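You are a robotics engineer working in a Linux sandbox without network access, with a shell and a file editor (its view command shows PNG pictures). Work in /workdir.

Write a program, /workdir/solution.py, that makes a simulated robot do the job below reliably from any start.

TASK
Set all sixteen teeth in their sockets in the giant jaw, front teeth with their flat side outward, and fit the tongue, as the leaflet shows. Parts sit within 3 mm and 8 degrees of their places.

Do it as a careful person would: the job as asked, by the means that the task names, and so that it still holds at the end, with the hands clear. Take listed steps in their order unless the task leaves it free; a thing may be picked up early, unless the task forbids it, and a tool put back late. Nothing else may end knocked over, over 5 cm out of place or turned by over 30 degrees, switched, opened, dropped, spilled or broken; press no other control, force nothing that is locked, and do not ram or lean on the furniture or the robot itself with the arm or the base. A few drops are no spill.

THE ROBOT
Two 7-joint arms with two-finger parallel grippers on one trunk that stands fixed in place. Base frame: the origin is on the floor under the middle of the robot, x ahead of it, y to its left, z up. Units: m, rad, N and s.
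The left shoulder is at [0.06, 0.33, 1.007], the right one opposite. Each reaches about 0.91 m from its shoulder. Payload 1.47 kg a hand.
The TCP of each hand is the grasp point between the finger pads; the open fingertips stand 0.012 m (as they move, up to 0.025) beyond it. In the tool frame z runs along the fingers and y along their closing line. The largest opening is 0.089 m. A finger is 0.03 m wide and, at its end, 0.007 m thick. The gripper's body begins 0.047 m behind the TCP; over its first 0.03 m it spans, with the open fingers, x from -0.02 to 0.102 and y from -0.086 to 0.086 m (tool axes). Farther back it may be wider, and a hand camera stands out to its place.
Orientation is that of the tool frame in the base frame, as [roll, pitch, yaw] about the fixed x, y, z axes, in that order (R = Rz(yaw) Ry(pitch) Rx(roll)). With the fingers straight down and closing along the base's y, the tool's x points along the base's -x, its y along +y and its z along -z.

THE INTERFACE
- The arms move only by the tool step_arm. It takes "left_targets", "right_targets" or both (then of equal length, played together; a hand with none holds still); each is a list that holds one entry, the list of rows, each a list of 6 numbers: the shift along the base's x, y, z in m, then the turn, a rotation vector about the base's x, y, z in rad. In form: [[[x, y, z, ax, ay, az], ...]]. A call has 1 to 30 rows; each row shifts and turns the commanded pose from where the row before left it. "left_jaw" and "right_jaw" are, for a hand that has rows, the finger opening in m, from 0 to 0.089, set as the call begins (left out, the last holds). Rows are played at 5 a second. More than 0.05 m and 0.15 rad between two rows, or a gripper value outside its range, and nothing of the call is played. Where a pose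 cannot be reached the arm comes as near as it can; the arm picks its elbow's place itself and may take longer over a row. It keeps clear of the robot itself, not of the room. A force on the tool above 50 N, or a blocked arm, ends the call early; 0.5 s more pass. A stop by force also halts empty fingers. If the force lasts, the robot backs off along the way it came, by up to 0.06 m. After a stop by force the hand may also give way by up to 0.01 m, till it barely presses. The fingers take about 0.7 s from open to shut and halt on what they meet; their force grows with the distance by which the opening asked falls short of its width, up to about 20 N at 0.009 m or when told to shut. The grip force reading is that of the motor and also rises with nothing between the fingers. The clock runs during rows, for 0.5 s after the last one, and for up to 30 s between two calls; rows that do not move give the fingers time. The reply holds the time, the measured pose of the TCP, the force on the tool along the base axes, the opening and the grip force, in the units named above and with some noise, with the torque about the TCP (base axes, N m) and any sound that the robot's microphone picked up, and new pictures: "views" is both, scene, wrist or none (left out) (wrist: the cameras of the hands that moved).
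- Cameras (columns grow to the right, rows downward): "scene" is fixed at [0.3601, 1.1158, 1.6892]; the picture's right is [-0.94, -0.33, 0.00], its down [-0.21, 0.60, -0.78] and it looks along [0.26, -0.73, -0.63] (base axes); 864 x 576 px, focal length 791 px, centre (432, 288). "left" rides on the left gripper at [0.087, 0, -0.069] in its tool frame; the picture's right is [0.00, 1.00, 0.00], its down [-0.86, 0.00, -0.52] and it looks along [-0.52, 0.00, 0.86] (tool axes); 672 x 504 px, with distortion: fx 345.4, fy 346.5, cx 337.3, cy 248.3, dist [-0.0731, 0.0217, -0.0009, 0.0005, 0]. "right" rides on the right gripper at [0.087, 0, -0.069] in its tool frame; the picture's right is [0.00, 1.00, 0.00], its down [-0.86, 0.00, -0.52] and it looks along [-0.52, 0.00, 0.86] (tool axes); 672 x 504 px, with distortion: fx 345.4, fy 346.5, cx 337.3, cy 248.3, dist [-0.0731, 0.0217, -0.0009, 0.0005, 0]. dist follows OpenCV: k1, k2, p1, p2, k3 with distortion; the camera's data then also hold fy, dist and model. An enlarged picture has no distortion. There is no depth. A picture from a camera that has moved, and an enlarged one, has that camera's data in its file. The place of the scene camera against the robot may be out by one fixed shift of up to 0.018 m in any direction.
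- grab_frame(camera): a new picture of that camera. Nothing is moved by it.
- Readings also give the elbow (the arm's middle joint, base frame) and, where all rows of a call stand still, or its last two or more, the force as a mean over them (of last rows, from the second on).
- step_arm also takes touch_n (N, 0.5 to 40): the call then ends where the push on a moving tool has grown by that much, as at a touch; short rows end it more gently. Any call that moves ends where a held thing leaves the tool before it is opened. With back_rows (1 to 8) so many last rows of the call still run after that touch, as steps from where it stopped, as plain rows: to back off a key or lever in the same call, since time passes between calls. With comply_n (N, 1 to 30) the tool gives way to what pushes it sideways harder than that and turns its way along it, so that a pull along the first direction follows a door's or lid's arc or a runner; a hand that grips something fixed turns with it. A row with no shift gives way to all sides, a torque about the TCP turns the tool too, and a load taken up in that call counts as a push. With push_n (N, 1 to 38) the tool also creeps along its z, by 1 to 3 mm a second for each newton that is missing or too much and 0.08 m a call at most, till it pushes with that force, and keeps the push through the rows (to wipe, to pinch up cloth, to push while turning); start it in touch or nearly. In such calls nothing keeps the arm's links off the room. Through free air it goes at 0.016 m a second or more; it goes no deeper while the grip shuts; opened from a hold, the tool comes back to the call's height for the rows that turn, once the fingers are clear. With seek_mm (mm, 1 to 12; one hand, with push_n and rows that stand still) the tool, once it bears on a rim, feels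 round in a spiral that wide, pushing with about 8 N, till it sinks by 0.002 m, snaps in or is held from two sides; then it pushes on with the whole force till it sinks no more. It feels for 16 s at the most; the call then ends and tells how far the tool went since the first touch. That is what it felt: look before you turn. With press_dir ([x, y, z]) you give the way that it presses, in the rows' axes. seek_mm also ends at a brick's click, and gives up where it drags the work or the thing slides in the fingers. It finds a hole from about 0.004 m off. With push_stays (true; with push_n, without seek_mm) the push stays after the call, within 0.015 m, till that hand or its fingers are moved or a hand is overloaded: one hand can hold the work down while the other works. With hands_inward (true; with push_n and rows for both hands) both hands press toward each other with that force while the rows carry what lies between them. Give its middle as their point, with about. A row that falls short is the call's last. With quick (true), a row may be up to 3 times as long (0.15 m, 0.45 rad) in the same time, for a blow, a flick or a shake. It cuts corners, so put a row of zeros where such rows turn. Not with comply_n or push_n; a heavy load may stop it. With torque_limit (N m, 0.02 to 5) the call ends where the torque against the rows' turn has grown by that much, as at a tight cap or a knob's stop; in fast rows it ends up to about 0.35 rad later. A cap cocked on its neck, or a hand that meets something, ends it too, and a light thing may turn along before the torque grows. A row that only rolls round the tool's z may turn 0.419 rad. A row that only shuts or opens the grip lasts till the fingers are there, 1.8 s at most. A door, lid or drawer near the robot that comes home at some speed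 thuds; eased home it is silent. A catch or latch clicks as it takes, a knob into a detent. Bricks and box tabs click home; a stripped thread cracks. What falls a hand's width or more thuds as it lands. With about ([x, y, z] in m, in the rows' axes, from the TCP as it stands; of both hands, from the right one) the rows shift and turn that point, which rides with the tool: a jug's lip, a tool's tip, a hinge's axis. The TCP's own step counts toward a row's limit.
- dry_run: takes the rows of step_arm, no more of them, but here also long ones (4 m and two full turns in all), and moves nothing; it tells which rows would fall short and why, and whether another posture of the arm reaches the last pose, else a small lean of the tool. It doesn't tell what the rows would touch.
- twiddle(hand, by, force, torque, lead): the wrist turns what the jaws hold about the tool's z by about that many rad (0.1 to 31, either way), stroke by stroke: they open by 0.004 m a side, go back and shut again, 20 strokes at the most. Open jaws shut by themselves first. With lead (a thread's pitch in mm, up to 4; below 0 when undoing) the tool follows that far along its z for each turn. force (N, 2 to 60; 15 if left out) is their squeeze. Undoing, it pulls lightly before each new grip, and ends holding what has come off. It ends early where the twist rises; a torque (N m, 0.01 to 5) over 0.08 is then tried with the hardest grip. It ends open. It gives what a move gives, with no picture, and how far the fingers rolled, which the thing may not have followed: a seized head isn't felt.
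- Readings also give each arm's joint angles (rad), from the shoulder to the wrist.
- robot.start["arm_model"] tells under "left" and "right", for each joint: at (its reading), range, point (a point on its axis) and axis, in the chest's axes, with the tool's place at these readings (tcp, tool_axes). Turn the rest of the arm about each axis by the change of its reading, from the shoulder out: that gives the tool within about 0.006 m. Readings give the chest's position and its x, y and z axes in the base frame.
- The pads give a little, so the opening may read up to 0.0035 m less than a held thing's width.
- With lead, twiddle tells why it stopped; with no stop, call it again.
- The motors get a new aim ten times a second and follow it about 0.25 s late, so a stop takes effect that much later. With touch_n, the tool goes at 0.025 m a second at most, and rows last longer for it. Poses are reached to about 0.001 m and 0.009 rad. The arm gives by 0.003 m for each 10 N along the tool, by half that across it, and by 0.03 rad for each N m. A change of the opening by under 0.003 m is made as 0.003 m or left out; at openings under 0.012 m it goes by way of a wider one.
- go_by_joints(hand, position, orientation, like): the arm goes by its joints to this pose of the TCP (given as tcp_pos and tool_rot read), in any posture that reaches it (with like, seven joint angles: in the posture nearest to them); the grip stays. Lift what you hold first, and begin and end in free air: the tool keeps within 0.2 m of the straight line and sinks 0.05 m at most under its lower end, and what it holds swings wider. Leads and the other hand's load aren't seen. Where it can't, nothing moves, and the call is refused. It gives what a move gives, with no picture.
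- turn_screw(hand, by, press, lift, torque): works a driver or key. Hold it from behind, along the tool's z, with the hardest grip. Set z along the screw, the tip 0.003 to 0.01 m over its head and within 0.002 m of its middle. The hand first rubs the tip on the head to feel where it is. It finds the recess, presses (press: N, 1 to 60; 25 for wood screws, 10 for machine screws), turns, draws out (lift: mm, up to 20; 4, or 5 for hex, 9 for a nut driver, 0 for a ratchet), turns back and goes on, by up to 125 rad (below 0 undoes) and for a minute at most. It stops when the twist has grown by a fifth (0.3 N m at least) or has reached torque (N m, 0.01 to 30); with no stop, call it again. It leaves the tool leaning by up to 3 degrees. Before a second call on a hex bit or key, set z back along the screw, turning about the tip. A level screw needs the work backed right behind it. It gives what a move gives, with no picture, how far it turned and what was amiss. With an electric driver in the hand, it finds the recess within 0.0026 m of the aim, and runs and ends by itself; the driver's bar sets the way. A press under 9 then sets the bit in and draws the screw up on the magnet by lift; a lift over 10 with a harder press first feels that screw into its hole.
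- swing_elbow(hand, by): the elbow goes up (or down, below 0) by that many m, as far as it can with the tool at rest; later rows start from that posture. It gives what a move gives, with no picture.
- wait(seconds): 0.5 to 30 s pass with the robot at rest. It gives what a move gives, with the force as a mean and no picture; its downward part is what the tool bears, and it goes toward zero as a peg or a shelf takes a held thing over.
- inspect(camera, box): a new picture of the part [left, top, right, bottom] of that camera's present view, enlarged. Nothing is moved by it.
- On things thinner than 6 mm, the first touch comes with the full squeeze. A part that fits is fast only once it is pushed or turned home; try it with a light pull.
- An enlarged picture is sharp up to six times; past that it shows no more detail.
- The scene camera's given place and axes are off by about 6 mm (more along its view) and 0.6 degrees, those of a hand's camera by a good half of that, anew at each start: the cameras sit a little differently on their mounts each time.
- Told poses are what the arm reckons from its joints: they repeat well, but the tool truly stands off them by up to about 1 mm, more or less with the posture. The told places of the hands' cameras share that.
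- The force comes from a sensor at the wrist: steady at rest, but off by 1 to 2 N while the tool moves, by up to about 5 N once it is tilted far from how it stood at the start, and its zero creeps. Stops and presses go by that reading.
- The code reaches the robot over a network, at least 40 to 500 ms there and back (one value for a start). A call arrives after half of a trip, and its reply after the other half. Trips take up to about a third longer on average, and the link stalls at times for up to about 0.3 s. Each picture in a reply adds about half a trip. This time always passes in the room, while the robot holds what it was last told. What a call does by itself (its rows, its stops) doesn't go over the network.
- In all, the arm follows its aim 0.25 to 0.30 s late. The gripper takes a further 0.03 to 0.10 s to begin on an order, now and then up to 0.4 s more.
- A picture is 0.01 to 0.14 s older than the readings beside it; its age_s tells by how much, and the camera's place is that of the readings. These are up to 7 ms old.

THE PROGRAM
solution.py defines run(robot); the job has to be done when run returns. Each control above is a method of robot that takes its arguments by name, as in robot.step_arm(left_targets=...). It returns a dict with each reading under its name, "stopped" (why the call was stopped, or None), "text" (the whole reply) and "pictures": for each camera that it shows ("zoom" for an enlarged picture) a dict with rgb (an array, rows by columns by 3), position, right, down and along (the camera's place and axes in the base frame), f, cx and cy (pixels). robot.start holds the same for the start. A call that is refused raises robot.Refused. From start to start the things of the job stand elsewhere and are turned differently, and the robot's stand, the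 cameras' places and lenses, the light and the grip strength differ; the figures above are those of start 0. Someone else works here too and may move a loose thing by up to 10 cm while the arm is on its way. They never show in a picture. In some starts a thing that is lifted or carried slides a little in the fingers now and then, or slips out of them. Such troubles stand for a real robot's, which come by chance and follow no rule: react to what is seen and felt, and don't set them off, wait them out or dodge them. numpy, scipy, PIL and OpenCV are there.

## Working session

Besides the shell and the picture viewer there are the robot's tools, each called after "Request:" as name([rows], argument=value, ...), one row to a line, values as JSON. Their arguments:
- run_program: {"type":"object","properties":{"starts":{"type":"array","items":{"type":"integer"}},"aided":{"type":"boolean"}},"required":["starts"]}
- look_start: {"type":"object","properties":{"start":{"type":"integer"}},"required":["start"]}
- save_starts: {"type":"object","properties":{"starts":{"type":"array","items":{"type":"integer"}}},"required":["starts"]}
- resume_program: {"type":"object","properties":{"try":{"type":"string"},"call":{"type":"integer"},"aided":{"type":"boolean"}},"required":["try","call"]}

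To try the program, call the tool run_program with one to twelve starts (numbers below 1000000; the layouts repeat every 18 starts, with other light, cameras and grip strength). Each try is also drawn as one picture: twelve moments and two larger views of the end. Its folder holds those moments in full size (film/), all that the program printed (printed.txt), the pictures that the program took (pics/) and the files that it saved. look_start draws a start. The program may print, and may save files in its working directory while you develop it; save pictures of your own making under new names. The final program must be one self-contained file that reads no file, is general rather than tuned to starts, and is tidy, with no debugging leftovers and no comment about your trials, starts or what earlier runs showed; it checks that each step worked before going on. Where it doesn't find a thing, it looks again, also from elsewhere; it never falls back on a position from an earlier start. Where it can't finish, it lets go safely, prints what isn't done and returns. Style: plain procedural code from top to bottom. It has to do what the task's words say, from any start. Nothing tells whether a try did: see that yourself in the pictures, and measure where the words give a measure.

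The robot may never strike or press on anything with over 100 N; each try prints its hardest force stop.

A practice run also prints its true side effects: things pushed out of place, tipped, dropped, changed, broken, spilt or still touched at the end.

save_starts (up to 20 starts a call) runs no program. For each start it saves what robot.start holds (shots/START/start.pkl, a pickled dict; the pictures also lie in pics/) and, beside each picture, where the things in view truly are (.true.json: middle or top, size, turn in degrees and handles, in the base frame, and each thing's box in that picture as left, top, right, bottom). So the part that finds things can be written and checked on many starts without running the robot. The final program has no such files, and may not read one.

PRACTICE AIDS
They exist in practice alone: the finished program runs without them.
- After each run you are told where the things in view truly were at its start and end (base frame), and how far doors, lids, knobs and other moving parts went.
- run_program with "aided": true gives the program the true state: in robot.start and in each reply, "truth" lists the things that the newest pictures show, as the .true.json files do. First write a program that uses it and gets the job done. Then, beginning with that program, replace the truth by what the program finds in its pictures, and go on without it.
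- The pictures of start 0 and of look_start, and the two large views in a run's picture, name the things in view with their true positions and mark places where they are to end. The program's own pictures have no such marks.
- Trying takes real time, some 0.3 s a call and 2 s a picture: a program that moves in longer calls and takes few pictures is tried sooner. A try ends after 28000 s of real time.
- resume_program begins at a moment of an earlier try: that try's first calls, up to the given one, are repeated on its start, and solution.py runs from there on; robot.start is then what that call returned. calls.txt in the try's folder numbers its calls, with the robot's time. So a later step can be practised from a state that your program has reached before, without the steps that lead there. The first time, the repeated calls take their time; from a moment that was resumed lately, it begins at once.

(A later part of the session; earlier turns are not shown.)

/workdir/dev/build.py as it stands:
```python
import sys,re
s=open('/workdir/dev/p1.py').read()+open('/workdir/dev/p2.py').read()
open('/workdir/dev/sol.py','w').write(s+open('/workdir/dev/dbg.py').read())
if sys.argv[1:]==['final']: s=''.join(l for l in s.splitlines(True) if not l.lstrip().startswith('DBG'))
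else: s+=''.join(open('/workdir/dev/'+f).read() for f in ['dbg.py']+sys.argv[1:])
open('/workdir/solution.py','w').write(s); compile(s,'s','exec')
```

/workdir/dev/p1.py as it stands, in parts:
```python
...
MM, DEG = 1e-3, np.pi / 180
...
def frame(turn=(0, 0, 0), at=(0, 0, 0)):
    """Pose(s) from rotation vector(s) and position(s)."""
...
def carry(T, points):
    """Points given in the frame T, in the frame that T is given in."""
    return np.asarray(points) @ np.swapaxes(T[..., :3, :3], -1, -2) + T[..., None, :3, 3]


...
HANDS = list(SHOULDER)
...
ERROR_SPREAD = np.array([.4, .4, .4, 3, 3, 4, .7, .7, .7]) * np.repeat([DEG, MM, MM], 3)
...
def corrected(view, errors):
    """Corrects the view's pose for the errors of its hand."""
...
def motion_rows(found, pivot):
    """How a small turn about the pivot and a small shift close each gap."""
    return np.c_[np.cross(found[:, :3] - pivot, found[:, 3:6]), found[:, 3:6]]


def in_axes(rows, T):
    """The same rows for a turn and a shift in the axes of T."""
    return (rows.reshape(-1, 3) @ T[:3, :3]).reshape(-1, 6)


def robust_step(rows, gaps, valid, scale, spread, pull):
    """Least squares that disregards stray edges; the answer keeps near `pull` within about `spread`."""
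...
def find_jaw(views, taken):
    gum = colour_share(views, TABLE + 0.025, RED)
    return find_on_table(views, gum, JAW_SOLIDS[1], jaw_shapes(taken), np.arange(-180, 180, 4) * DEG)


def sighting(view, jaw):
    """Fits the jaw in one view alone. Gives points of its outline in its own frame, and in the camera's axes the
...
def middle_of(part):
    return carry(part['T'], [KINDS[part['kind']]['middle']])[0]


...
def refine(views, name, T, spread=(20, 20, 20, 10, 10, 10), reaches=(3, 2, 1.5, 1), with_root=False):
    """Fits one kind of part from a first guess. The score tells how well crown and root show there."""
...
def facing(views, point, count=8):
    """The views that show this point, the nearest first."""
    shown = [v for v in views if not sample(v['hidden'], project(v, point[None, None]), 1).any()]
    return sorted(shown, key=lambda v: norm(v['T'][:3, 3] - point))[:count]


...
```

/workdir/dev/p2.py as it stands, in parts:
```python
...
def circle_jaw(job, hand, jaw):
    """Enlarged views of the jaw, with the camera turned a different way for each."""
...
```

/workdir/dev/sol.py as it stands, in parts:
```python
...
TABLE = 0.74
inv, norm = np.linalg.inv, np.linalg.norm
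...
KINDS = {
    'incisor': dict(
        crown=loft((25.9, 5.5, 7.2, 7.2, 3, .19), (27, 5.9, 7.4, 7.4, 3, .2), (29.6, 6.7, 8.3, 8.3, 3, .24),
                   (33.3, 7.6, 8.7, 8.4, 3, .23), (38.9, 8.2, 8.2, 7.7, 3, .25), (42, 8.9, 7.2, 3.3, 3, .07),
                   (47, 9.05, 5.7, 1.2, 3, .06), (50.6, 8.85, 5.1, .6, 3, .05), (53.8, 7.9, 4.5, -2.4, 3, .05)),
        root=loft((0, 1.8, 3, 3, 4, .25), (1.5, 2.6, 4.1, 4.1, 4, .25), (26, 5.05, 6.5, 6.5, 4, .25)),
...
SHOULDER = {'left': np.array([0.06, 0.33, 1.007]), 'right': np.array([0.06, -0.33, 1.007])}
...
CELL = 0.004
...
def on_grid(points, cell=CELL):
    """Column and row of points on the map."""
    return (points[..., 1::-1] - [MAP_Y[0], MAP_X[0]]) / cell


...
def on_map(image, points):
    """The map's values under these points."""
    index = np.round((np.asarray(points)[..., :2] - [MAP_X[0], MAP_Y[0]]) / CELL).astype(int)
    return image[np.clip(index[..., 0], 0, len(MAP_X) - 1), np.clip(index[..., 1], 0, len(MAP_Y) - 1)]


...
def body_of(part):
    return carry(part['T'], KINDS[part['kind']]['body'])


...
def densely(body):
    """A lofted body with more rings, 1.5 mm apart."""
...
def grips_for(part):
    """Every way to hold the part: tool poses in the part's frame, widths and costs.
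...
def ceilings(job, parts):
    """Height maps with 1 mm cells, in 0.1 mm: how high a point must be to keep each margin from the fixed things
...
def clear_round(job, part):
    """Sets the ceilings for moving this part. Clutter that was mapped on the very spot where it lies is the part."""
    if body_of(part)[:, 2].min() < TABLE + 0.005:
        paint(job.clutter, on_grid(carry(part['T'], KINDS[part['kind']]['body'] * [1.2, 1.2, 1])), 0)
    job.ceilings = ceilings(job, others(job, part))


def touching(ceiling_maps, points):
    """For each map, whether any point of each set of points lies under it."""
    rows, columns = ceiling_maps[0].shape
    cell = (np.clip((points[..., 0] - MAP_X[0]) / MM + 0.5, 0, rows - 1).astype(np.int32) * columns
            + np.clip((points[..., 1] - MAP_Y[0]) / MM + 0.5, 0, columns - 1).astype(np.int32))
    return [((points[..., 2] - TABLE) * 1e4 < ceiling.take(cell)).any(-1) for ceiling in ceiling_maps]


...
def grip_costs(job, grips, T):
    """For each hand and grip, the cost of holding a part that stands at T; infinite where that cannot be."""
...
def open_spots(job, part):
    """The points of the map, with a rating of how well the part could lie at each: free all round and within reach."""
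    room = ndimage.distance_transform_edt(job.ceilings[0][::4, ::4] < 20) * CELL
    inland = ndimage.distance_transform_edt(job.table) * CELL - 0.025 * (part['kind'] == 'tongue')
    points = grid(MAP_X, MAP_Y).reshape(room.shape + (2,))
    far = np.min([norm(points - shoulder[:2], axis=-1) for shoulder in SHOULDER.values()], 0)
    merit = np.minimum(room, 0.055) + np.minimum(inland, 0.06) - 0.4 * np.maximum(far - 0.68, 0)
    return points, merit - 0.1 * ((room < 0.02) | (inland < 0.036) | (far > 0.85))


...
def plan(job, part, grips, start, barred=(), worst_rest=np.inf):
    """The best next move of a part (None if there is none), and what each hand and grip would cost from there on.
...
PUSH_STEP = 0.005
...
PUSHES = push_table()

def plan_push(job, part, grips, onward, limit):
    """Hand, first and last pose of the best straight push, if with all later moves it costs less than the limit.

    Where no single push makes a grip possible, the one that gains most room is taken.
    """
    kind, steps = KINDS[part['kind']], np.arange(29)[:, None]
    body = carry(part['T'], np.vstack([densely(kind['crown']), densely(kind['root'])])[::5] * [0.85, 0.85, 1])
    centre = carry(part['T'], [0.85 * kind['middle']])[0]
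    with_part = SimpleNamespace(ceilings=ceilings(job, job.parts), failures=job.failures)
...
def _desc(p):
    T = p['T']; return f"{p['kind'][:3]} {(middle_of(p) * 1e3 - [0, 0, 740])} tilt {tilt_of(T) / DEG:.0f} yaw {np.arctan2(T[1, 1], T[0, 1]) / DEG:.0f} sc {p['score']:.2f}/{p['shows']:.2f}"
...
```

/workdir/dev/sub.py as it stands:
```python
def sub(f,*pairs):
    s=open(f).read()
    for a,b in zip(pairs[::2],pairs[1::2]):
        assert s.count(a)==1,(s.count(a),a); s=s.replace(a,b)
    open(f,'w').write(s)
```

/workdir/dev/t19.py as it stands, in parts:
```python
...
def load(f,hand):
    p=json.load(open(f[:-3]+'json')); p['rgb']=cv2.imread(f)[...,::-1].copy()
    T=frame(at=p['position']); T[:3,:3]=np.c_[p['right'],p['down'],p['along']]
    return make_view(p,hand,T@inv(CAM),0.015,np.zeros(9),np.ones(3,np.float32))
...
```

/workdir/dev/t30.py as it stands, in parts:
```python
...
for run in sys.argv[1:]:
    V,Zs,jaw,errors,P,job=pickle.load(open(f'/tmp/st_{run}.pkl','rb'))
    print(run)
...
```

```bash
cd /workdir/dev; grep -n "def calibrate" -A 24 p1.py; grep -n "def first_look" -A 20 p2.py; cat sub.py; cat > t31.py <<'E'
from t19 import *
import pickle,time
np.set_printoptions(precision=1,linewidth=220,suppress=True)
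def cal2(views, jaw, wt=1/20):
    spread = np.r_[np.tile(ERROR_SPREAD, 2), np.array([.01, .01, 20, 50, 50, .15]) * np.repeat([DEG, MM], 3)]
    total = np.zeros(24)
    errors = {'left': total[:9], 'right': total[9:18]}
    for _ in range(3):
        rows, gaps, sound = [], [], []
        for v in views:
            points, normals = sighting(corrected(v, errors[v['hand']]), jaw)
            found, k = np.c_[carry(jaw, points), normals @ v['T'][:3, :3].T], 9 * HANDS.index(v['hand'])
            gaps.append(((v['T'][:3, 3] - found[:, :3]) * found[:, 3:]).sum(1))
            rows.append(np.zeros((len(found), 24)))
            rows[-1][:, k:k + 9] = -np.c_[in_axes(motion_rows(found, v['T'][:3, 3]), v['T']), found[:, 3:]]
            rows[-1][:, 18:] = motion_rows(found, jaw[:3, 3])
        step = robust_step(np.vstack(rows), np.concatenate(gaps), wt, 5 * MM, spread, -total)
        total += step
        jaw = frame(step[18:21], jaw[:3, 3] + step[21:]) @ frame(at=-jaw[:3, 3]) @ jaw
    return jaw,errors,gaps
for run in sys.argv[1:]:
    V,Zs,jaw,errors,P,job=pickle.load(open(f'/tmp/st_{run}.pkl','rb'))
    def score():
        Q=[refine(facing(V,middle_of(p)),p['kind'],p['T']) for p in P]
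        return 'score %.2f min %.2f'%(np.median([q['score'] for q in Q]),np.sort([q['score'] for q in Q])[1])
    a=score(); t=time.time(); j2,e2,g=cal2(Zs+V,find_jaw([corrected(v,np.zeros(9)) for v in V],())); t=time.time()-t
    for v in V: corrected(v,e2[v['hand']])
    print(run,a,'->',score(),'used',sum(len(x)>0 for x in g),'rms',' '.join('%.1f'%(x.std()*1e3) for x in g if len(x)),'| roll',*['%.2f>%.2f'%(errors[h][2]/DEG,e2[h][2]/DEG) for h in HANDS],'%.0fs'%t,flush=True)
E
export OMP_NUM_THREADS=1 OPENBLAS_NUM_THREADS=1; R=$(ls /tmp/st_*.pkl | sed 's/.*st_//;s/.pkl//'); (python t31.py $(echo "$R" | head -12) > o1.txt 2>&1 &); python t31.py $(echo "$R" | tail -12) > o2.txt 2>&1; sleep 8; cat o1.txt o2.txt
```

```text
425:def calibrate(views, jaw):
426-    """Finds the jaw's pose together with each hand's errors, or None if the views do not bear them out."""
427-    spread = np.r_[np.tile(ERROR_SPREAD, 2), np.array([.01, .01, 20, 50, 50, .15]) * np.repeat([DEG, MM], 3)]
428-    total = np.zeros(24)
429-    errors = {'left': total[:9], 'right': total[9:18]}
430-    for _ in range(3):
431-        rows, gaps, sound = [], [], []
432-        for v in views:
433-            points, normals = sighting(corrected(v, errors[v['hand']]), jaw)
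434-            found, k = np.c_[carry(jaw, points), normals @ v['T'][:3, :3].T], 9 * HANDS.index(v['hand'])
435-            gaps.append(((v['T'][:3, 3] - found[:, :3]) * found[:, 3:]).sum(1))
436-            rows.append(np.zeros((len(found), 24)))
437-            rows[-1][:, k:k + 9] = -np.c_[in_axes(motion_rows(found, v['T'][:3, 3]), v['T']), found[:, 3:]]
438-            rows[-1][:, 18:] = motion_rows(found, jaw[:3, 3])
439-            sound += [v['hand']] * bool(len(found) and abs(gaps[-1]).mean() < 2 * MM)
440-        step = robust_step(np.vstack(rows), np.concatenate(gaps), 1 / 20, 5 * MM, spread, -total)
441-        total += step
442-        jaw = frame(step[18:21], jaw[:3, 3] + step[21:]) @ frame(at=-jaw[:3, 3]) @ jaw
443-    DBG('calibrated', [round(float(np.sqrt((g ** 2).mean())) / MM, 1) if len(g) else None for g in gaps], (total / np.r_[np.tile(np.repeat([DEG, MM, MM], 3), 2), [1] * 6])[:18])
444-    return (jaw, errors) if min(map(sound.count, HANDS)) >= 2 and len(sound) >= len(views) - 2 else None
445-
446-
447-def tray_shapes(colour):
448-    return [(body, coolness, 60) for body in TRAY_BODIES[colour]]
449-
202:def first_look(job, views):
203-    """Finds the cameras' colours and the hands' errors by the table and the jaw. Returns the jaw's pose or None."""
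204-    job.gains = {hand: white_balance([v for v in views if v['hand'] == hand]) for hand in HANDS}
205-    for v in views:
206-        v['gain'] = job.gains[v['hand']]
207-    jaw = find_jaw(views, ())
208-    if jaw is None:
209-        return None
210-    result = calibrate(circle_jaw(job, 'left', jaw) + circle_jaw(job, 'right', jaw), jaw)
211-    if result is None:
212-        return None
213-    jaw, job.errors = result
214-    for v in views:
215-        corrected(v, job.errors[v['hand']])
216-    return jaw
217-
218-
219-def survey(job):
220-    """Looks over the whole table and finds everything anew. False if the jaw is not to be found."""
221-    for _ in range(4):
222-        views = sweep(job)
def sub(f,*pairs):
    s=open(f).read()
    for a,b in zip(pairs[::2],pairs[1::2]):
        assert s.count(a)==1,(s.count(a),a); s=s.replace(a,b)
    open(f,'w').write(s)
026_start100 score 0.89 min 0.84 -> score 0.97 min 0.90 used 22 rms 0.3 0.3 0.3 0.3 0.3 0.3 0.3 0.4 0.3 0.3 0.3 0.5 0.6 0.3 0.3 0.5 1.1 0.4 0.6 0.6 0.5 0.5 | roll -0.09>0.09 -0.15>0.00 3s
026_start101 score 0.84 min 0.77 -> score 0.86 min 0.74 used 22 rms 0.3 0.5 0.3 0.4 0.3 0.3 0.3 0.3 0.4 1.1 0.4 0.5 0.7 0.7 0.4 0.4 1.0 0.4 0.5 0.8 0.5 0.6 | roll -0.11>-0.18 -0.10>-0.28 3s
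026_start102 score 0.77 min 0.71 -> score 0.96 min 0.84 used 22 rms 0.3 0.3 0.3 0.3 0.3 0.3 0.3 0.5 0.3 0.3 0.4 0.5 0.6 0.3 0.3 0.4 0.9 0.4 0.4 0.7 0.4 0.4 | roll 0.23>-0.01 -0.25>-0.56 3s
026_start103 score 0.90 min 0.81 -> score 0.96 min 0.82 used 22 rms 0.3 0.3 0.3 0.3 0.4 0.3 0.3 0.3 0.3 0.5 0.4 0.5 0.5 0.3 0.3 0.4 1.0 0.3 0.4 0.8 0.5 0.5 | roll -0.33>-0.38 -0.15>-0.29 4s
026_start104 score 0.76 min 0.67 -> score 0.95 min 0.73 used 22 rms 0.7 0.3 0.4 0.4 0.3 0.3 0.3 0.4 0.4 0.4 0.7 0.7 0.4 0.4 0.3 0.5 0.5 0.7 0.4 0.5 0.7 0.5 | roll 0.45>0.12 -0.24>-0.48 4s
026_start105 score 0.83 min 0.71 -> score 0.98 min 0.90 used 22 rms 0.4 0.4 0.5 0.6 0.4 0.3 0.3 0.3 0.4 0.4 0.9 0.5 0.5 0.3 0.4 0.5 0.4 0.7 0.4 0.4 0.8 0.4 | roll 0.12>0.40 -0.69>-0.55 3s
027_start105 score 0.86 min 0.78 -> score 0.99 min 0.94 used 22 rms 0.3 0.4 0.4 0.7 0.4 0.3 0.3 0.3 0.4 0.4 0.9 0.6 0.4 0.3 0.3 0.4 0.4 0.7 0.4 0.3 0.7 0.4 | roll 0.18>0.36 -0.63>-0.53 3s
027_start106 score 0.83 min 0.73 -> score 0.94 min 0.85 used 23 rms 0.3 0.3 0.3 0.3 0.3 0.3 0.3 0.3 0.4 0.5 0.9 0.4 0.4 0.3 0.3 0.4 0.5 0.4 0.4 0.4 0.5 0.5 0.5 | roll 0.13>0.30 0.39>0.51 3s
027_start107 score 0.96 min 0.89 -> score 0.97 min 0.92 used 22 rms 0.3 0.3 0.3 0.3 0.3 0.3 0.3 0.3 0.4 0.3 0.7 0.5 0.4 0.3 0.3 0.5 0.5 0.7 0.4 0.4 0.9 0.5 | roll -0.08>-0.10 0.06>0.04 3s
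027_start108 score 0.94 min 0.89 -> score 0.97 min 0.91 used 22 rms 0.3 0.3 0.3 0.3 0.3 0.3 0.3 0.3 0.3 0.4 0.4 0.5 0.7 0.3 0.3 0.4 0.9 0.3 0.4 0.7 0.5 0.6 | roll -0.25>-0.33 0.18>0.12 3s
027_start109 score 0.92 min 0.79 -> score 0.97 min 0.81 used 23 rms 0.3 0.3 0.3 0.4 0.3 0.3 0.4 0.3 0.3 0.4 0.3 0.9 0.5 0.4 0.3 0.7 0.4 0.5 0.4 0.4 0.4 0.4 0.4 | roll 0.09>-0.03 0.32>0.23 3s
027_start110 score 0.98 min 0.78 -> score 0.97 min 0.79 used 22 rms 0.3 0.4 0.3 0.3 0.3 0.3 0.3 0.3 0.3 0.3 0.4 0.5 0.6 0.3 0.4 0.4 0.8 0.4 0.4 0.8 0.6 0.4 | roll -0.10>-0.10 0.07>0.11 3s
028_start111 score 0.91 min 0.84 -> score 0.94 min 0.86 used 23 rms 0.3 0.4 0.3 0.3 0.3 0.3 0.4 0.3 0.3 0.4 0.3 0.6 0.8 0.3 0.3 0.3 0.4 0.6 0.4 0.4 0.8 0.5 0.6 | roll 0.05>-0.03 -0.14>-0.30 3s
028_start112 score 0.96 min 0.79 -> score 0.97 min 0.81 used 22 rms 0.3 0.3 0.3 0.4 0.3 0.3 0.4 0.3 0.3 0.3 0.3 0.6 0.8 0.3 0.3 0.4 0.7 0.4 0.4 0.8 0.4 0.4 | roll 0.22>0.18 0.06>-0.00 3s
028_start113 score 0.89 min 0.81 -> score 0.98 min 0.90 used 22 rms 0.3 0.3 0.4 0.4 0.4 0.3 0.3 0.4 0.3 0.3 0.4 0.5 0.8 0.3 0.3 0.4 1.0 0.4 0.5 0.7 0.5 0.5 | roll -0.01>-0.18 -0.29>-0.42 4s
028_start114 score 0.81 min 0.73 -> score 0.91 min 0.82 used 22 rms 0.3 0.3 0.3 0.4 0.3 0.3 0.4 0.4 0.3 0.4 0.8 0.6 0.4 0.5 0.3 0.5 0.5 0.6 0.4 0.3 0.9 0.5 | roll 0.32>0.16 0.20>0.00 4s
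028_start115 score 0.91 min 0.84 -> score 0.94 min 0.87 used 23 rms 0.4 0.4 0.4 0.4 0.3 0.3 0.3 0.3 0.4 0.4 0.9 0.4 0.4 0.3 0.4 0.4 0.5 0.4 0.4 0.4 0.4 0.6 0.4 | roll -0.24>-0.24 0.12>0.07 4s
028_start116 score 0.88 min 0.73 -> score 0.96 min 0.90 used 22 rms 0.4 0.4 0.3 0.4 0.3 0.3 0.3 0.3 0.4 0.3 0.4 0.5 0.7 0.3 0.3 0.4 0.8 0.4 0.4 0.8 0.4 0.4 | roll 0.11>-0.07 -0.09>-0.22 3s
030_start117 score 0.92 min 0.73 -> score 0.95 min 0.76 used 22 rms 0.3 0.3 0.3 0.3 0.3 0.3 0.3 0.3 0.3 0.3 5.0 0.6 0.4 0.4 0.3 0.5 0.5 0.6 0.4 0.4 3.6 0.5 | roll 0.05>0.10 -0.08>-0.03 3s
030_start118 score 0.73 min 0.67 -> score 0.93 min 0.86 used 22 rms 0.3 0.4 0.3 0.4 0.3 0.3 0.3 0.3 0.3 0.3 0.3 0.5 0.6 0.3 0.4 0.5 1.1 0.4 0.4 0.7 0.5 0.5 | roll 0.11>0.45 -0.15>0.16 3s
030_start119 score 0.84 min 0.78 -> score 0.98 min 0.92 used 22 rms 0.4 0.3 0.4 0.4 0.3 0.3 0.3 0.4 0.3 0.4 0.4 0.5 0.6 0.4 0.3 0.3 0.8 0.4 0.4 0.7 0.5 0.6 | roll -0.01>0.20 -0.07>0.13 3s
030_start120 score 0.83 min 0.75 -> score 0.97 min 0.88 used 22 rms 0.3 0.3 0.3 0.3 0.3 0.3 0.4 0.4 0.3 0.3 0.4 0.4 0.5 0.4 0.3 0.4 0.8 0.3 0.4 0.7 0.5 0.5 | roll -0.04>-0.23 -0.12>-0.31 3s
030_start121 score 0.84 min 0.77 -> score 0.96 min 0.87 used 22 rms 0.3 0.3 0.3 0.3 0.4 0.3 0.4 0.4 0.3 0.4 0.4 0.5 0.7 0.4 0.3 0.5 1.0 0.4 0.4 0.7 0.5 0.5 | roll -0.18>-0.36 0.41>0.20 3s
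030_start122 score 0.60 min 0.55 -> score 0.89 min 0.73 used 22 rms 0.3 0.3 0.3 0.3 0.5 0.3 0.5 1.0 0.3 0.3 0.8 0.5 0.4 0.3 0.4 0.7 0.5 0.6 0.5 0.4 0.8 0.5 | roll -0.29>0.23 -0.08>0.38 3s
```

```bash
cd /workdir/dev; python - <<'E'
from sub import sub
sub('p1.py',
'''def calibrate(views, jaw):
    """Finds the jaw's pose together with each hand's errors, or None if the views do not bear them out."""''',
'''def calibrate(near, far, jaw):
    """The jaw's pose and each hand's errors from near and far views, or None if the near ones do not bear them out."""''',
'''    for _ in range(3):
        rows, gaps, sound = [], [], []
        for v in views:
            points, normals = sighting''','''    for scale in (5, 3, 2):
        rows, gaps = [], []
        for v in near + far:
            points, normals = sighting''',
'''            sound += [v['hand']] * bool(len(found) and abs(gaps[-1]).mean() < 2 * MM)
''','',
'1 / 20, 5 * MM, spread','1 / 20, scale * MM, spread',
'''    return (jaw, errors) if min(map(sound.count, HANDS)) >= 2 and len(sound) >= len(views) - 2 else None''',
'''    sound = [v['hand'] for v, gap in zip(near, gaps) if len(gap) and abs(gap).mean() < 2 * MM]
    return (jaw, errors) if min(map(sound.count, HANDS)) >= 2 and len(sound) >= len(near) - 2 else None''')
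sub('p2.py',"circle_jaw(job, 'right', jaw), jaw)","circle_jaw(job, 'right', jaw), views, jaw)")
E
python build.py; cp final_027.py ../solution.py; grep -n "DBG" p2.py | cut -c1-170; grep -il "left the tool" ../runs/0{13,14,19,20,21,22,23,24,25}*/log.txt | wc -l
```

```text
54:            DBG('stopped', job.now['stopped'])
56:    DBG_move(job, ways)
92:        DBG_fly(job, hand, T, posture(hand, T))
94:        DBG('REFUSED')
191:        DBG_part('look', found, part)
237:    DBG_survey(job)
249:    DBG('sits', part['socket'], shift * 1e3, turn_of(inv(seat) @ T) / DEG, '%.2f' % agreement(found), len(found))
257:    DBG('check jaw %.2f' % agreement(found, MM))
278:    DBG('FAIL at', tool[:3, 3])
291:    DBG_part('pre', seen, part)
307:        DBG('gripped %.1f of %.1f' % (opening(job, hand) / MM, width / MM), job.now[hand + '_wrist_force'])
322:    DBG('PUSH', hand, begin[:3, 3] * 1e3, (end - begin)[:3, 3] * 1e3, 'lean %.0f' % (180 - tilt_of(begin) / DEG))
343:    DBG_grip(job, hand, part, (agreement(_), T))
359:    DBG('seat', stop['on'], (T @ stop['T'] - seat_of(job, stop))[:3, 3] * 1e3, '%.2f' % agreement(found, MM), len(found))
395:        DBG('lowered, short %.1f' % (short / MM), job.now[hand + '_wrist_force'])
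433:    DBG('SET DOWN')
453:    DBG_plan(job, part, best)
464:        DBG('LOST')
507:    DBG_job(job)
517:            DBG('TROUBLE', __import__('traceback').format_exc())
12
```

```bash
cd /workdir/dev; for f in ../runs/0{13,14,19,20,21,22,23,24,25}*/log.txt; do d=$(dirname $f); inj=$(grep -c "DROP at" $f); awk -v r=$(basename $d) -v inj=$inj '/PLAN/{k=$4; n++} /left the tool/{s=s" "k"#"n} END{print r, "inj="inj, "picks="n, s}' $f; done
```

```text
013_start2 inj=0 picks=19 
013_start5 inj=0 picks=18 
013_start6 inj=0 picks=17 
013_start8 inj=0 picks=17 
014_start18 inj=0 picks=43 
014_start19 inj=0 picks=16 
014_start21 inj=0 picks=23  premolar#12
014_start22 inj=0 picks=23  canine#7 canine#8
014_start25 inj=0 picks=19 
014_start28 inj=0 picks=20 
019_start36 inj=0 picks=27 
019_start37 inj=0 picks=21 
019_start39 inj=0 picks=20 
019_start40 inj=0 picks=21 
019_start45 inj=0 picks=17 
019_start47 inj=0 picks=17 
020_start48 inj=6 picks=32 
020_start49 inj=6 picks=38 
020_start50 inj=6 picks=64 
020_start51 inj=3 picks=28 
020_start52 inj=5 picks=38  incisor#9 incisor#10 incisor#13 incisor#14
020_start54 inj=6 picks=47  molar#24
021_start66 inj=0 picks=20 
021_start67 inj=0 picks=19 
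021_start71 inj=0 picks=19  molar#13
021_start72 inj=0 picks=20 
021_start73 inj=0 picks=34  tongue#19
021_start76 inj=0 picks=20 
022_start57 inj=4 picks=38  canine#7
022_start61 inj=4 picks=46 
022_start64 inj=4 picks=47 
022_start68 inj=3 picks=22 
022_start69 inj=2 picks=30 
022_start70 inj=4 picks=26  premolar#13
023_start77 inj=1 picks=4 
023_start78 inj=1 picks=5  tongue#5
023_start79 inj=1 picks=5  tongue#4
023_start80 inj=1 picks=4 
023_start81 inj=1 picks=6  tongue#4
023_start82 inj=1 picks=4 
024_start78 inj=1 picks=6  tongue#2
024_start79 inj=1 picks=12 
024_start82 inj=1 picks=6 
024_start83 inj=1 picks=4 
024_start84 inj=1 picks=4 
025_start84 inj=0 picks=27 
025_start85 inj=0 picks=27 
025_start86 inj=0 picks=24 
025_start87 inj=0 picks=23 
```

```bash
cd /workdir/dev; for r in 024_start78 024_start79 024_start82 024_start83 024_start84; do echo "== $r"; cat ../runs/$r/printed.txt | tail -1; grep -E "PLAN|PUSH|DROP|LOST|left the|FAIL|SET DOWN|sits|look +ton|gripped|END" ../runs/$r/log.txt | cut -c1-135 | uniq -f2 | head -48; done
```

```text
== 024_start78
Not fitted: 4 x incisor, 2 x canine, 4 x premolar, 6 x molar
  68    91 look ton [788.2 280.   34.9] tilt 0 yaw -89 sc 0.89/0.86 moved 0.3 0 | true mol d [-75.2  28.    3.3] tilt 0 yaw -179
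  68    91 PLAN tongue left pinch 2 across 0 inset 8 lean 18>18 cost 3.3 jaw 16 lift 1.0
  73   101 gripped 47.2 of 47.7 [0.0, 0.3, 0.2]
  75   103 DROP at [785.8 289.3 869.3] w 47
  77   107 LOST
 118   155 look ton [847.4 286.9  22.5] tilt 59 yaw -91 sc 0.76/0.69 moved 0.6 2 | true inc d [-85.5  84.6  14.3] tilt 0 yaw 99
 125   162 look ton [847.6 286.8  22.3] tilt 59 yaw -91 sc 0.72/0.66 moved 0.3 0 | true inc d [-85.7  84.7  14.5] tilt 0 yaw 99
 125   162 PLAN tongue left pinch 13 across 1 inset 6 lean 46>70 cost 28.8 table None lift 1.0
 130   181 gripped 18.9 of 20.3 [0.5, 0.1, 2.7]
 132   184 stopped stopped in row 4 (left hand): the held thing left the tool; the commanded pose is now the measured one
 132   184 LOST
 173   231 look ton [834.5 187.4  23.4] tilt 59 yaw 16 sc 0.74/0.74 moved 0.2 1 | true pre d [-117.7    3.2   11.3] tilt 0 yaw -179
 180   238 look ton [834.6 187.4  23.9] tilt 58 yaw 16 sc 0.75/0.75 moved 0.5 1 | true pre d [-117.8    3.3   11. ] tilt 0 yaw -179
 180   238 PLAN tongue left pinch 14 across 0 inset 6 lean 51>58 cost 30.4 table None lift 1.0
 185   256 gripped 20.0 of 20.3 [-0.3, -0.1, 0.5]
 201   284 look ton [599.9 131.6  33. ] tilt 138 yaw 117 sc 0.71/0.81 moved 3.3 180 | true mol d [ 57.3  60.  -10.8] tilt 0 yaw -179
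 201   284 PLAN tongue right pinch 0 across 0 inset 12 lean 48>48 cost 15.1 table None lift 1.0
 207   305 gripped 47.7 of 47.8 [0.1, -0.3, 0.3]
 223   333 look ton [608.6 -86.7  11.8] tilt 177 yaw 88 sc 0.72/0.70 moved 25.4 176 | true pre d [ 50.9 -56.5   9. ] tilt 0 yaw -180
 263   379 look ton [608.4 -86.7  11.8] tilt 176 yaw 87 sc 0.80/0.78 moved 0.9 1 | true pre d [ 50.9 -56.5   9. ] tilt 0 yaw -180
 270   386 look ton [608.5 -86.8  11.6] tilt 176 yaw 88 sc 0.78/0.76 moved 0.2 0 | true pre d [ 50.8 -56.3   9.2] tilt 0 yaw -180
 270   386 PLAN tongue left pinch 1 across 1 inset 4.5 lean 62>43 cost 23.3 table None lift 1.0
 276   406 gripped 47.7 of 47.7 [-0.5, -0.4, 0.2]
 291   431 look ton [604.6 117.8  31.8] tilt 42 yaw -89 sc 0.77/0.81 moved 19.1 34 | true mol d [49.1 85.4  4.1] tilt 0 yaw -179
 331   478 look ton [604.6 117.9  31.6] tilt 42 yaw -89 sc 0.78/0.82 moved 1.0 3 | true mol d [49.  85.3  4.3] tilt 0 yaw -179
 338   485 look ton [604.6 118.   32. ] tilt 42 yaw -89 sc 0.77/0.80 moved 0.4 0 | true mol d [49.1 85.2  3.8] tilt 0 yaw -179
 338   485 PLAN tongue left pinch 0 across 0 inset 8 lean 12>30 cost 1.0 jaw 16 lift 1.0
 343   496 gripped 47.7 of 47.8 [-0.1, -0.1, 0.3]
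 352   512 sits 16 [ 0.2  0.5 -1.2] [-0.6  0.3  0.1] 0.89 32
 354   516 END cpu 72
== 024_start79
Not fitted: 4 x incisor, 2 x canine, 4 x premolar, 6 x molar, 1 x tongue
  91   133 look ton [780.4 334.9  36. ] tilt 0 yaw -90 sc 0.92/0.89 moved 0.6 0 | true mol d [33.6 88.1 -2.8] tilt 0 yaw -177
  91   133 PLAN tongue left pinch 2 across 0 inset 8 lean 18>18 cost 2.4 jaw 16 lift 1.0
  96   144 gripped 46.8 of 47.7 [0.2, 0.3, 2.1]
  98   147 DROP at [777.5 344.5 825.2] w 47
 100   151 LOST
 148   212 look ton [888.5 338.   21.9] tilt 57 yaw -92 sc 0.75/0.78 moved 0.3 179 | true mol d [-82.3  85.2   7.1] tilt 0 yaw -177
 155   220 look ton [888.4 338.1  21.8] tilt 57 yaw -92 sc 0.81/0.83 moved 0.2 1 | true mol d [-82.1  85.1   7.2] tilt 0 yaw -177
 155   220 NOPLAN
 155   220 PUSH left [885.6 276.  771.8] [-3.5 19.7  0. ] lean 45
 208   309 look ton [887.9 354.5  22.4] tilt 57 yaw -98 sc 0.83/0.86 moved 0.9 1 | true mol d [-81.6  69.6   6.7] tilt 0 yaw -177
 215   317 look ton [888.2 354.3  21.9] tilt 57 yaw -98 sc 0.78/0.82 moved 0.6 1 | true mol d [-81.9  69.7   7.2] tilt 0 yaw -177
 215   317 NOPLAN
 215   317 PUSH left [885.4 291.7 771.8] [-3.5 19.7  0. ] lean 45
 268   401 look ton [888.5 368.1  21.8] tilt 57 yaw -105 sc 0.84/0.89 moved 0.2 180 | true mol d [-82.   56.8   7.2] tilt 0 yaw -177
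 275   409 look ton [888.6 368.2  21.8] tilt 57 yaw -105 sc 0.81/0.85 moved 0.2 0 | true mol d [-82.1  56.7   7.3] tilt 0 yaw -177
 275   409 NOPLAN
 275   409 PUSH left [885.7 429.4 771.8] [ -3.5 -19.7   0. ] lean 45
 328   494 look ton [887.5 356.3  22.2] tilt 123 yaw -113 sc 0.79/0.85 moved 0.3 1 | true mol d [-66.4  63.8  -3.2] tilt 0 yaw -177
 335   504 look ton [887.5 356.4  22.1] tilt 123 yaw -113 sc 0.82/0.88 moved 0.1 0 | true mol d [-66.3  63.7  -3.2] tilt 0 yaw -177
 335   504 PLAN tongue left pinch 8 across -1 inset 6 lean 34>22 cost 36.0 table None lift 1.0
 340   522 gripped 0.0 of 36.8 [-0.2, -0.1, -0.1]
 341   524 FAIL at [0.9 0.4 0.8]
 350   534 look ton [887.4 356.4  22.3] tilt 123 yaw -113 sc 0.80/0.85 moved 0.2 0 | true mol d [-66.2  63.7  -3.4] tilt 0 yaw -177
 350   534 PLAN tongue left pinch 8 across 1 inset 6 lean 35>22 cost 39.2 table None lift 1.0
 355   556 gripped 0.0 of 36.8 [0.2, -0.1, 0.1]
 356   558 FAIL at [0.9 0.4 0.8]
 365   571 look ton [887.6 356.3  21.9] tilt 124 yaw -112 sc 0.82/0.88 moved 0.2 0 | true mol d [-66.5  63.8  -3. ] tilt 0 yaw -177
 365   571 PLAN tongue left pinch 8 across -1 inset 6 lean 34>22 cost 43.0 table None lift 1.0
 370   594 gripped 0.0 of 36.8 [0.1, -0.2, -0.1]
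 371   596 FAIL at [0.9 0.4 0.8]
 380   606 look ton [887.4 356.6  22.2] tilt 123 yaw -113 sc 0.84/0.89 moved 0.3 0 | true mol d [-66.3  63.5  -3.3] tilt 0 yaw -177
 380   606 PLAN tongue left pinch 8 across 1 inset 4.5 lean 64>8 cost 46.0 table None lift 1.0
 385   632 gripped 0.0 of 36.8 [-0.3, 0.0, -0.6]
 386   634 FAIL at [0.9 0.4 0.8]
 395   645 look ton [887.5 356.5  22.1] tilt 123 yaw -113 sc 0.84/0.90 moved 0.2 0 | true mol d [-66.4  63.6  -3.1] tilt 0 yaw -177
 395   645 PLAN tongue left pinch 8 across 1 inset 6 lean 34>22 cost 48.2 table None lift 1.0
 395   645 PUSH left [861.8 300.9 772.6] [ 6.1 34.5  0. ] lean 30
 448   738 look ton [898.5 385.3  22.2] tilt 123 yaw -127 sc 0.85/0.90 moved 1.0 179 | true mol d [-78.2  33.1  -3.3] tilt 0 yaw -177
 455   746 look ton [898.5 385.5  21.9] tilt 123 yaw -127 sc 0.84/0.90 moved 0.4 0 | true mol d [-78.2  33.   -3. ] tilt 0 yaw -177
 455   746 PLAN tongue left pinch 8 across -1 inset 6 lean 42>15 cost 36.9 table None lift 1.0
 460   768 gripped 0.0 of 36.8 [0.1, -0.2, -0.3]
 461   770 FAIL at [0.9 0.4 0.8]
 470   781 look ton [898.4 385.1  22.1] tilt 123 yaw -127 sc 0.81/0.87 moved 0.4 0 | true mol d [-78.2  33.3  -3.1] tilt 0 yaw -177
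 470   781 PLAN tongue left pinch 8 across 1 inset 4.5 lean 49>8 cost 41.0 table None lift 1.0
 475   807 gripped 0.0 of 36.8 [0.4, -0.3, -0.3]
 476   809 FAIL at [0.9 0.4 0.8]
 485   820 look ton [898.5 385.2  22.2] tilt 123 yaw -127 sc 0.83/0.88 moved 0.1 0 | true mol d [-78.2  33.2  -3.2] tilt 0 yaw -177
 485   820 PLAN tongue left pinch 8 across -1 inset 6 lean 42>15 cost 43.9 table None lift 1.0
== 024_start82
Not fitted: 4 x incisor, 2 x canine, 4 x premolar, 6 x molar
  89   130 look ton [779.4 385.8  34.6] tilt 0 yaw -90 sc 0.87/0.84 moved 0.7 0 | true inc d [-75.4 -27.8   6.7] tilt 0 yaw -180
  89   130 PLAN tongue left pinch 2 across 0 inset 8 lean 18>18 cost 1.9 jaw 16 lift 1.0
  94   141 gripped 46.7 of 47.7 [-0.1, 0.1, 1.6]
  96   144 DROP at [777.  395.9 824.3] w 47
  98   148 LOST
 147   216 look ton [857.8 383.5  10.7] tilt 175 yaw -79 sc 0.83/0.83 moved 0.7 2 | true mol d [ 2.9 70.7 -7.9] tilt 77 yaw -142
 168   241 look ton [857.7 383.4  11. ] tilt 176 yaw -79 sc 0.80/0.82 moved 0.4 1 | true mol d [ 2.9 70.8 -8.2] tilt 77 yaw -142
 168   241 NOPLAN
 168   241 PUSH left [867.8 430.9 772.7] [-10.  -17.3   0. ] lean 45
 222   333 look ton [851.9 364.7  10.8] tilt 177 yaw -74 sc 0.79/0.81 moved 0.6 3 | true mol d [ 8.6 90.5 -8.1] tilt 77 yaw -143
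 236   352 look ton [852.1 364.6  10. ] tilt 175 yaw -74 sc 0.82/0.82 moved 0.9 1 | true mol d [ 8.6 90.7 -7.2] tilt 77 yaw -143
 236   352 NOPLAN
 236   352 PUSH left [864.4 420.7 770.6] [-10.  -17.3   0. ] lean 45
 290   440 look ton [847.1 354.1  10.9] tilt 177 yaw -63 sc 0.79/0.82 moved 0.5 3 | true mol d [ 13.3 101.2  -8.2] tilt 77 yaw -143
 311   466 look ton [847.  354.   10.9] tilt 176 yaw -63 sc 0.83/0.84 moved 0.2 1 | true mol d [ 13.5 101.3  -8.2] tilt 77 yaw -143
 311   466 NOPLAN
 311   466 PUSH left [849.5 411.4 771.6] [ -6.8 -18.8   0. ] lean 45
 365   553 look ton [843.6 340.5  11. ] tilt 177 yaw -61 sc 0.82/0.84 moved 0.4 2 | true mol d [ 16.8 114.8  -8.2] tilt 77 yaw -143
 386   581 look ton [843.7 340.4  11.3] tilt 177 yaw -60 sc 0.81/0.83 moved 0.3 0 | true mol d [ 16.7 115.   -8.5] tilt 77 yaw -143
 386   581 PLAN tongue left pinch 0 across 1 inset 6 lean 52>52 cost 29.7 table None lift 1.0
 391   599 gripped 47.7 of 47.8 [-1.4, -0.4, 0.1]
 406   625 look ton [593.5 191.5  30. ] tilt 0 yaw 93 sc 0.94/0.91 moved 47.0 76 | true mol d [ 50.5 110.5   8.3] tilt 0 yaw -180
 468   712 look ton [593.7 191.8  29.5] tilt 0 yaw 93 sc 0.90/0.88 moved 1.0 1 | true mol d [ 50.3 110.3   8.8] tilt 0 yaw -180
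 468   712 PLAN tongue left pinch 0 across -0.5 inset 8 lean 15>15 cost 0.5 jaw 16 lift 1.0
 473   722 gripped 47.7 of 47.8 [-1.1, -0.1, 0.5]
 482   738 sits 16 [ 0.5  0.3 -1. ] [-0.4  0.6  0. ] 0.87 32
 484   742 END cpu 90
== 024_start83
Not fitted: 4 x incisor, 2 x canine, 4 x premolar, 6 x molar, 1 x tongue
  68    86 look ton [779.9 384.8  35.8] tilt 0 yaw -90 sc 0.92/0.88 moved 0.2 0 | true inc d [-75.9 -26.8   5.5] tilt 0 yaw -180
  68    86 PLAN tongue left pinch 2 across 0 inset 8 lean 18>18 cost 2.0 jaw 16 lift 1.0
  73    97 gripped 46.8 of 47.7 [0.1, -0.4, -0.2]
  75    99 DROP at [777.7 394.2 875.1] w 47
  77   103 LOST
 118   148 look ton [935.7 398.1  11.6] tilt 175 yaw -32 sc 0.83/0.80 moved 0.6 1 | true mol d [-176.3   65.6    8.1] tilt 0 yaw -76
 125   154 look ton [935.3 398.4  11.8] tilt 174 yaw -31 sc 0.86/0.84 moved 0.5 1 | true mol d [-175.9   65.4    8. ] tilt 0 yaw -76
 125   154 NOPLAN
 165   207 look ton [935.5 398.2  11.9] tilt 175 yaw -31 sc 0.88/0.85 moved 0.5 1 | true mol d [-176.2   65.6    7.9] tilt 0 yaw -76
 172   213 look ton [935.5 398.3  11.6] tilt 174 yaw -31 sc 0.85/0.82 moved 0.4 0 | true mol d [-176.1   65.6    8.2] tilt 0 yaw -76
 172   213 NOPLAN
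 212   268 look ton [935.7 398.4  11.7] tilt 175 yaw -32 sc 0.84/0.80 moved 0.3 1 | true mol d [-176.3   65.3    8.1] tilt 0 yaw -76
 219   275 look ton [935.4 398.6  12.1] tilt 174 yaw -32 sc 0.83/0.80 moved 0.4 1 | true mol d [-176.    65.3    7.7] tilt 0 yaw -76
 219   275 NOPLAN
 220   286 END cpu 62
== 024_start84
Not fitted: 4 x incisor, 2 x canine, 4 x premolar, 6 x molar
  75   108 look ton [779.4 386.1  33.5] tilt 0 yaw -90 sc 0.81/0.77 moved 0.9 0 | true mol d [-75.4  26.9   4.7] tilt 0 yaw -180
  75   108 PLAN tongue left pinch 2 across 0 inset 8 lean 18>18 cost 2.0 jaw 16 lift 1.0
  80   119 gripped 46.4 of 47.7 [-0.1, -0.2, 0.1]
  82   122 DROP at [778.6 395.9 859.6] w 46
  84   125 LOST
 125   178 look ton [859.1 415.6   9.4] tilt 175 yaw -103 sc 0.79/0.78 moved 1.3 1 | true inc d [-43.4  68.4   8.4] tilt 0 yaw 95
 141   202 look ton [859.  415.6   9.1] tilt 176 yaw -104 sc 0.81/0.81 moved 0.3 1 | true inc d [-43.3  68.4   8.6] tilt 0 yaw 95
 141   202 PLAN tongue left pinch 8 across 1 inset 6 lean 34>30 cost 32.9 table None lift 1.0
 146   223 gripped 37.2 of 36.8 [0.4, -0.1, 0.3]
 161   246 look ton [607.8  22.1   8.7] tilt 176 yaw -179 sc 0.78/0.82 moved 2.9 5 | true inc d [ 14.4 -66.8   9. ] tilt 0 yaw -94
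 161   246 PLAN tongue left pinch 0 across 1 inset 4.5 lean 61>44 cost 23.1 table None lift 1.0
 166   268 gripped 47.5 of 47.8 [-0.2, 0.1, 0.4]
 182   296 look ton [603.4  11.   30.4] tilt 42 yaw -124 sc 0.72/0.75 moved 20.0 35 | true inc d [ 22.1 -49.9   3.5] tilt 0 yaw -94
 222   345 look ton [603.4  10.7  30.1] tilt 42 yaw -124 sc 0.64/0.70 moved 1.4 1 | true inc d [ 21.8 -49.4   3.7] tilt 0 yaw -94
 229   353 look ton [602.9  11.2  31.1] tilt 42 yaw -123 sc 0.65/0.69 moved 0.4 1 | true inc d [ 22.4 -50.    2.8] tilt 0 yaw -94
 245   378 look ton [603.2  11.   30.7] tilt 42 yaw -124 sc 0.70/0.74 moved 0.5 1 | true inc d [ 22.2 -49.8   3.1] tilt 0 yaw -94
 245   378 PLAN tongue left pinch 0 across 0 inset 8 lean 20>22 cost 0.6 jaw 16 lift 1.0
 250   390 gripped 47.5 of 47.8 [0.1, 0.0, 2.7]
 259   405 sits 16 [ 0.4  0.4 -2.5] [-0.6  0.6  0.1] 0.82 32
 267   414 look ton [712.3 155.3  45.7] tilt 2 yaw 179 sc 0.57/0.55 moved 1.8 2 | true pre d [ -8.3 147.4  -6.4] tilt 0 yaw -180
 274   422 look ton [712.  155.4  46.1] tilt 1 yaw 179 sc 0.60/0.57 moved 1.3 1 | true pre d [ -8.  147.5  -6.9] tilt 0 yaw -180
 275   424 END cpu 52
```

```bash
cd /workdir/dev; python - <<'E'
from sub import sub
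s=open('p1.py').read()
a=s.index('def plan_push'); b=s.index('# ----',a) if '# ----' in s[a:] else len(s)
new='''def push_lines(part, centre, ceiling):
    """Lines for the fingertips in every direction: through the part's foot, and over its top at the middle and
    toward the robot. Each comes with whether it is one of the latter."""
    body, shoulder = body_of(part), min(SHOULDER.values(), key=lambda s: norm(s - centre))
    origins = [(*centre[:2], body[:, 2].min())]
    for spot in np.linspace(centre, body[norm((body - shoulder)[:, :2], axis=1).argmin()], 4)[::2]:
        origins.append((*spot[:2], TABLE + ceiling[tuple(on_grid(spot, MM)[::-1].round().astype(int))] / 1e4))
    return [(frame(heading * DEG * Z, origin), k > 0)
            for k, origin in enumerate(origins) for heading in range(0, 360, 20 if k else 10)]


def plan_push(job, part, grips, onward, limit):
    """The best straight push or drag, if with all later moves it costs less than the limit.

    Gives the hand, its first and last pose and whether it drags. Where no single one makes a grip possible,
    the one that gains most room and reach is taken.
    """
    kind, steps = KINDS[part['kind']], np.arange(29)[:, None]
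    body = carry(part['T'], np.vstack([densely(kind['crown']), densely(kind['root'])])[::5] * [0.85, 0.85, 1])
    centre = carry(part['T'], [0.85 * kind['middle']])[0]
    with_part = SimpleNamespace(ceilings=ceilings(job, job.parts), failures=job.failures)
    inland, merit, best = ndimage.distance_transform_edt(job.table) * CELL, open_spots(job, part)[1], None
    for line, drag in push_lines(part, centre, with_part.ceilings[0]):
        shifts = np.outer(np.arange(1, 15) * PUSH_STEP, line[:3, 0])
        blocked = touching(job.ceilings[:1], body + shifts[:, None] + 0.002 * Z)[0]
        blocked |= on_map(inland, centre + shifts) < min(0.05, on_map(inland, centre))
        if blocked[:3].any():
            continue
        clear, path = (grip_costs(world, PUSHES, line).reshape(2, 29, -1) for world in (with_part, job))
        first = 14 - np.isfinite(clear[:, 14::-1]).argmax(1)[:, None] * (not drag)
        path = np.maximum(path, np.take_along_axis(clear, first, 1)) + PUSHES['cost'] + 8 + 3 * drag
        for n in [n for n in (3, 6, 10, 14) if not blocked[:n].any()]:
            cost = np.where((steps >= first) & (steps <= first + n + 1), path, 0).max(1) + n / 5
            if cost.min() < limit:
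                after = (grip_costs(job, grips, frame(at=shifts[n - 1]) @ part['T']) + onward).min()
                gain = on_map(merit, centre + shifts[n - 1]) - on_map(merit, centre)
                total = cost.min() + min(after, 120 - 300 * gain if gain > 0 else np.inf)
                if total < limit:
                    hand, k = np.unravel_index(cost.argmin(), cost.shape)
                    begin = line @ PUSHES['T'].reshape(29, -1, 4, 4)[first[hand, 0, k], k]
                    limit, best = total, (HANDS[hand], begin, frame(at=(n + 1) * shifts[0]) @ begin, drag)
    return best


'''
open('p1.py','w').write(s[:a]+new+s[b:])
sub('p1.py',"np.minimum(inland, 0.06) - 0.4 * np.maximum(far - 0.68, 0)","np.minimum(inland, 0.06) - np.interp(far, (0.68, 0.79, 1), (0, 0.044, 0.44))")
E
tail -5 p1.py; sed -n '318,332p' p2.py; python build.py; cp final_027.py ../solution.py
cat > t32.py <<'E'
import os; os.environ['DBGLOG']='/tmp/l.txt'
import pickle,time,sol
from sol import *
np.set_printoptions(precision=2,suppress=True)
job=pickle.load(open('jobs.pkl','rb'))['028_start111']; p=job.parts[-1]
for k in range(4):
    t=time.time(); clear_round(job,p); grips=grips_for(p); c=grip_costs(job,grips,p['T'])+grips['cost']
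    best,onward=plan(job,p,grips,c); print(sol._desc(p),best['cost'])
    sh=best['cost']>40 and plan_push(job,p,grips,onward,best['cost'])
    if not sh: break
    print('    PUSH',sh[0],sh[3],sh[1][:3,3]*1e3,(sh[2]-sh[1])[:3,3]*1e3,sh[1][:3,2],sh[1][:3,0],time.time()-t)
    p['T']=sh[2]@inv(sh[1])@p['T']
E
python t32.py
```

```text
                    begin = line @ PUSHES['T'].reshape(29, -1, 4, 4)[first[hand, 0, k], k]
                    limit, best = total, (HANDS[hand], begin, frame(at=(n + 1) * shifts[0]) @ begin, drag)
    return best




def push(job, hand, begin, end):
    """Sets the shut fingers down beside a part and shoves it along."""
    DBG('PUSH', hand, begin[:3, 3] * 1e3, (end - begin)[:3, 3] * 1e3, 'lean %.0f' % (180 - tilt_of(begin) / DEG))
    if not (travel(job, hand, raised(begin, 0.06), 0) and move(job, {hand: [begin]}, step=0.004, rest=0, touch_n=3)
            and move(job, {hand: [end]}, step=0.003, rest=0, touch_n=3)):
        fail(job, hand, begin)
    back = frame(at=(begin - end)[:3, 3] * 0.003 / apart(begin, end)[0]) @ tool_of(job, hand)
    move(job, {hand: [back, raised(back, HOVER)]}, step=0.01)
    job.stale = True


def holds(job, hand):
    return opening(job, hand) > 0.004
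ton [846.18 612.17  21.5 ] tilt 59 yaw 65 sc 0.90/0.85 inf
    PUSH left True [836.4  599.43 815.03] [-57.45 -48.21   0.  ] [ 0.54  0.45 -0.71] [0.54 0.45 0.71] 9.26949167251587
ton [788.73 563.96  21.5 ] tilt 59 yaw 65 sc 0.90/0.85 29.959548977503243
```

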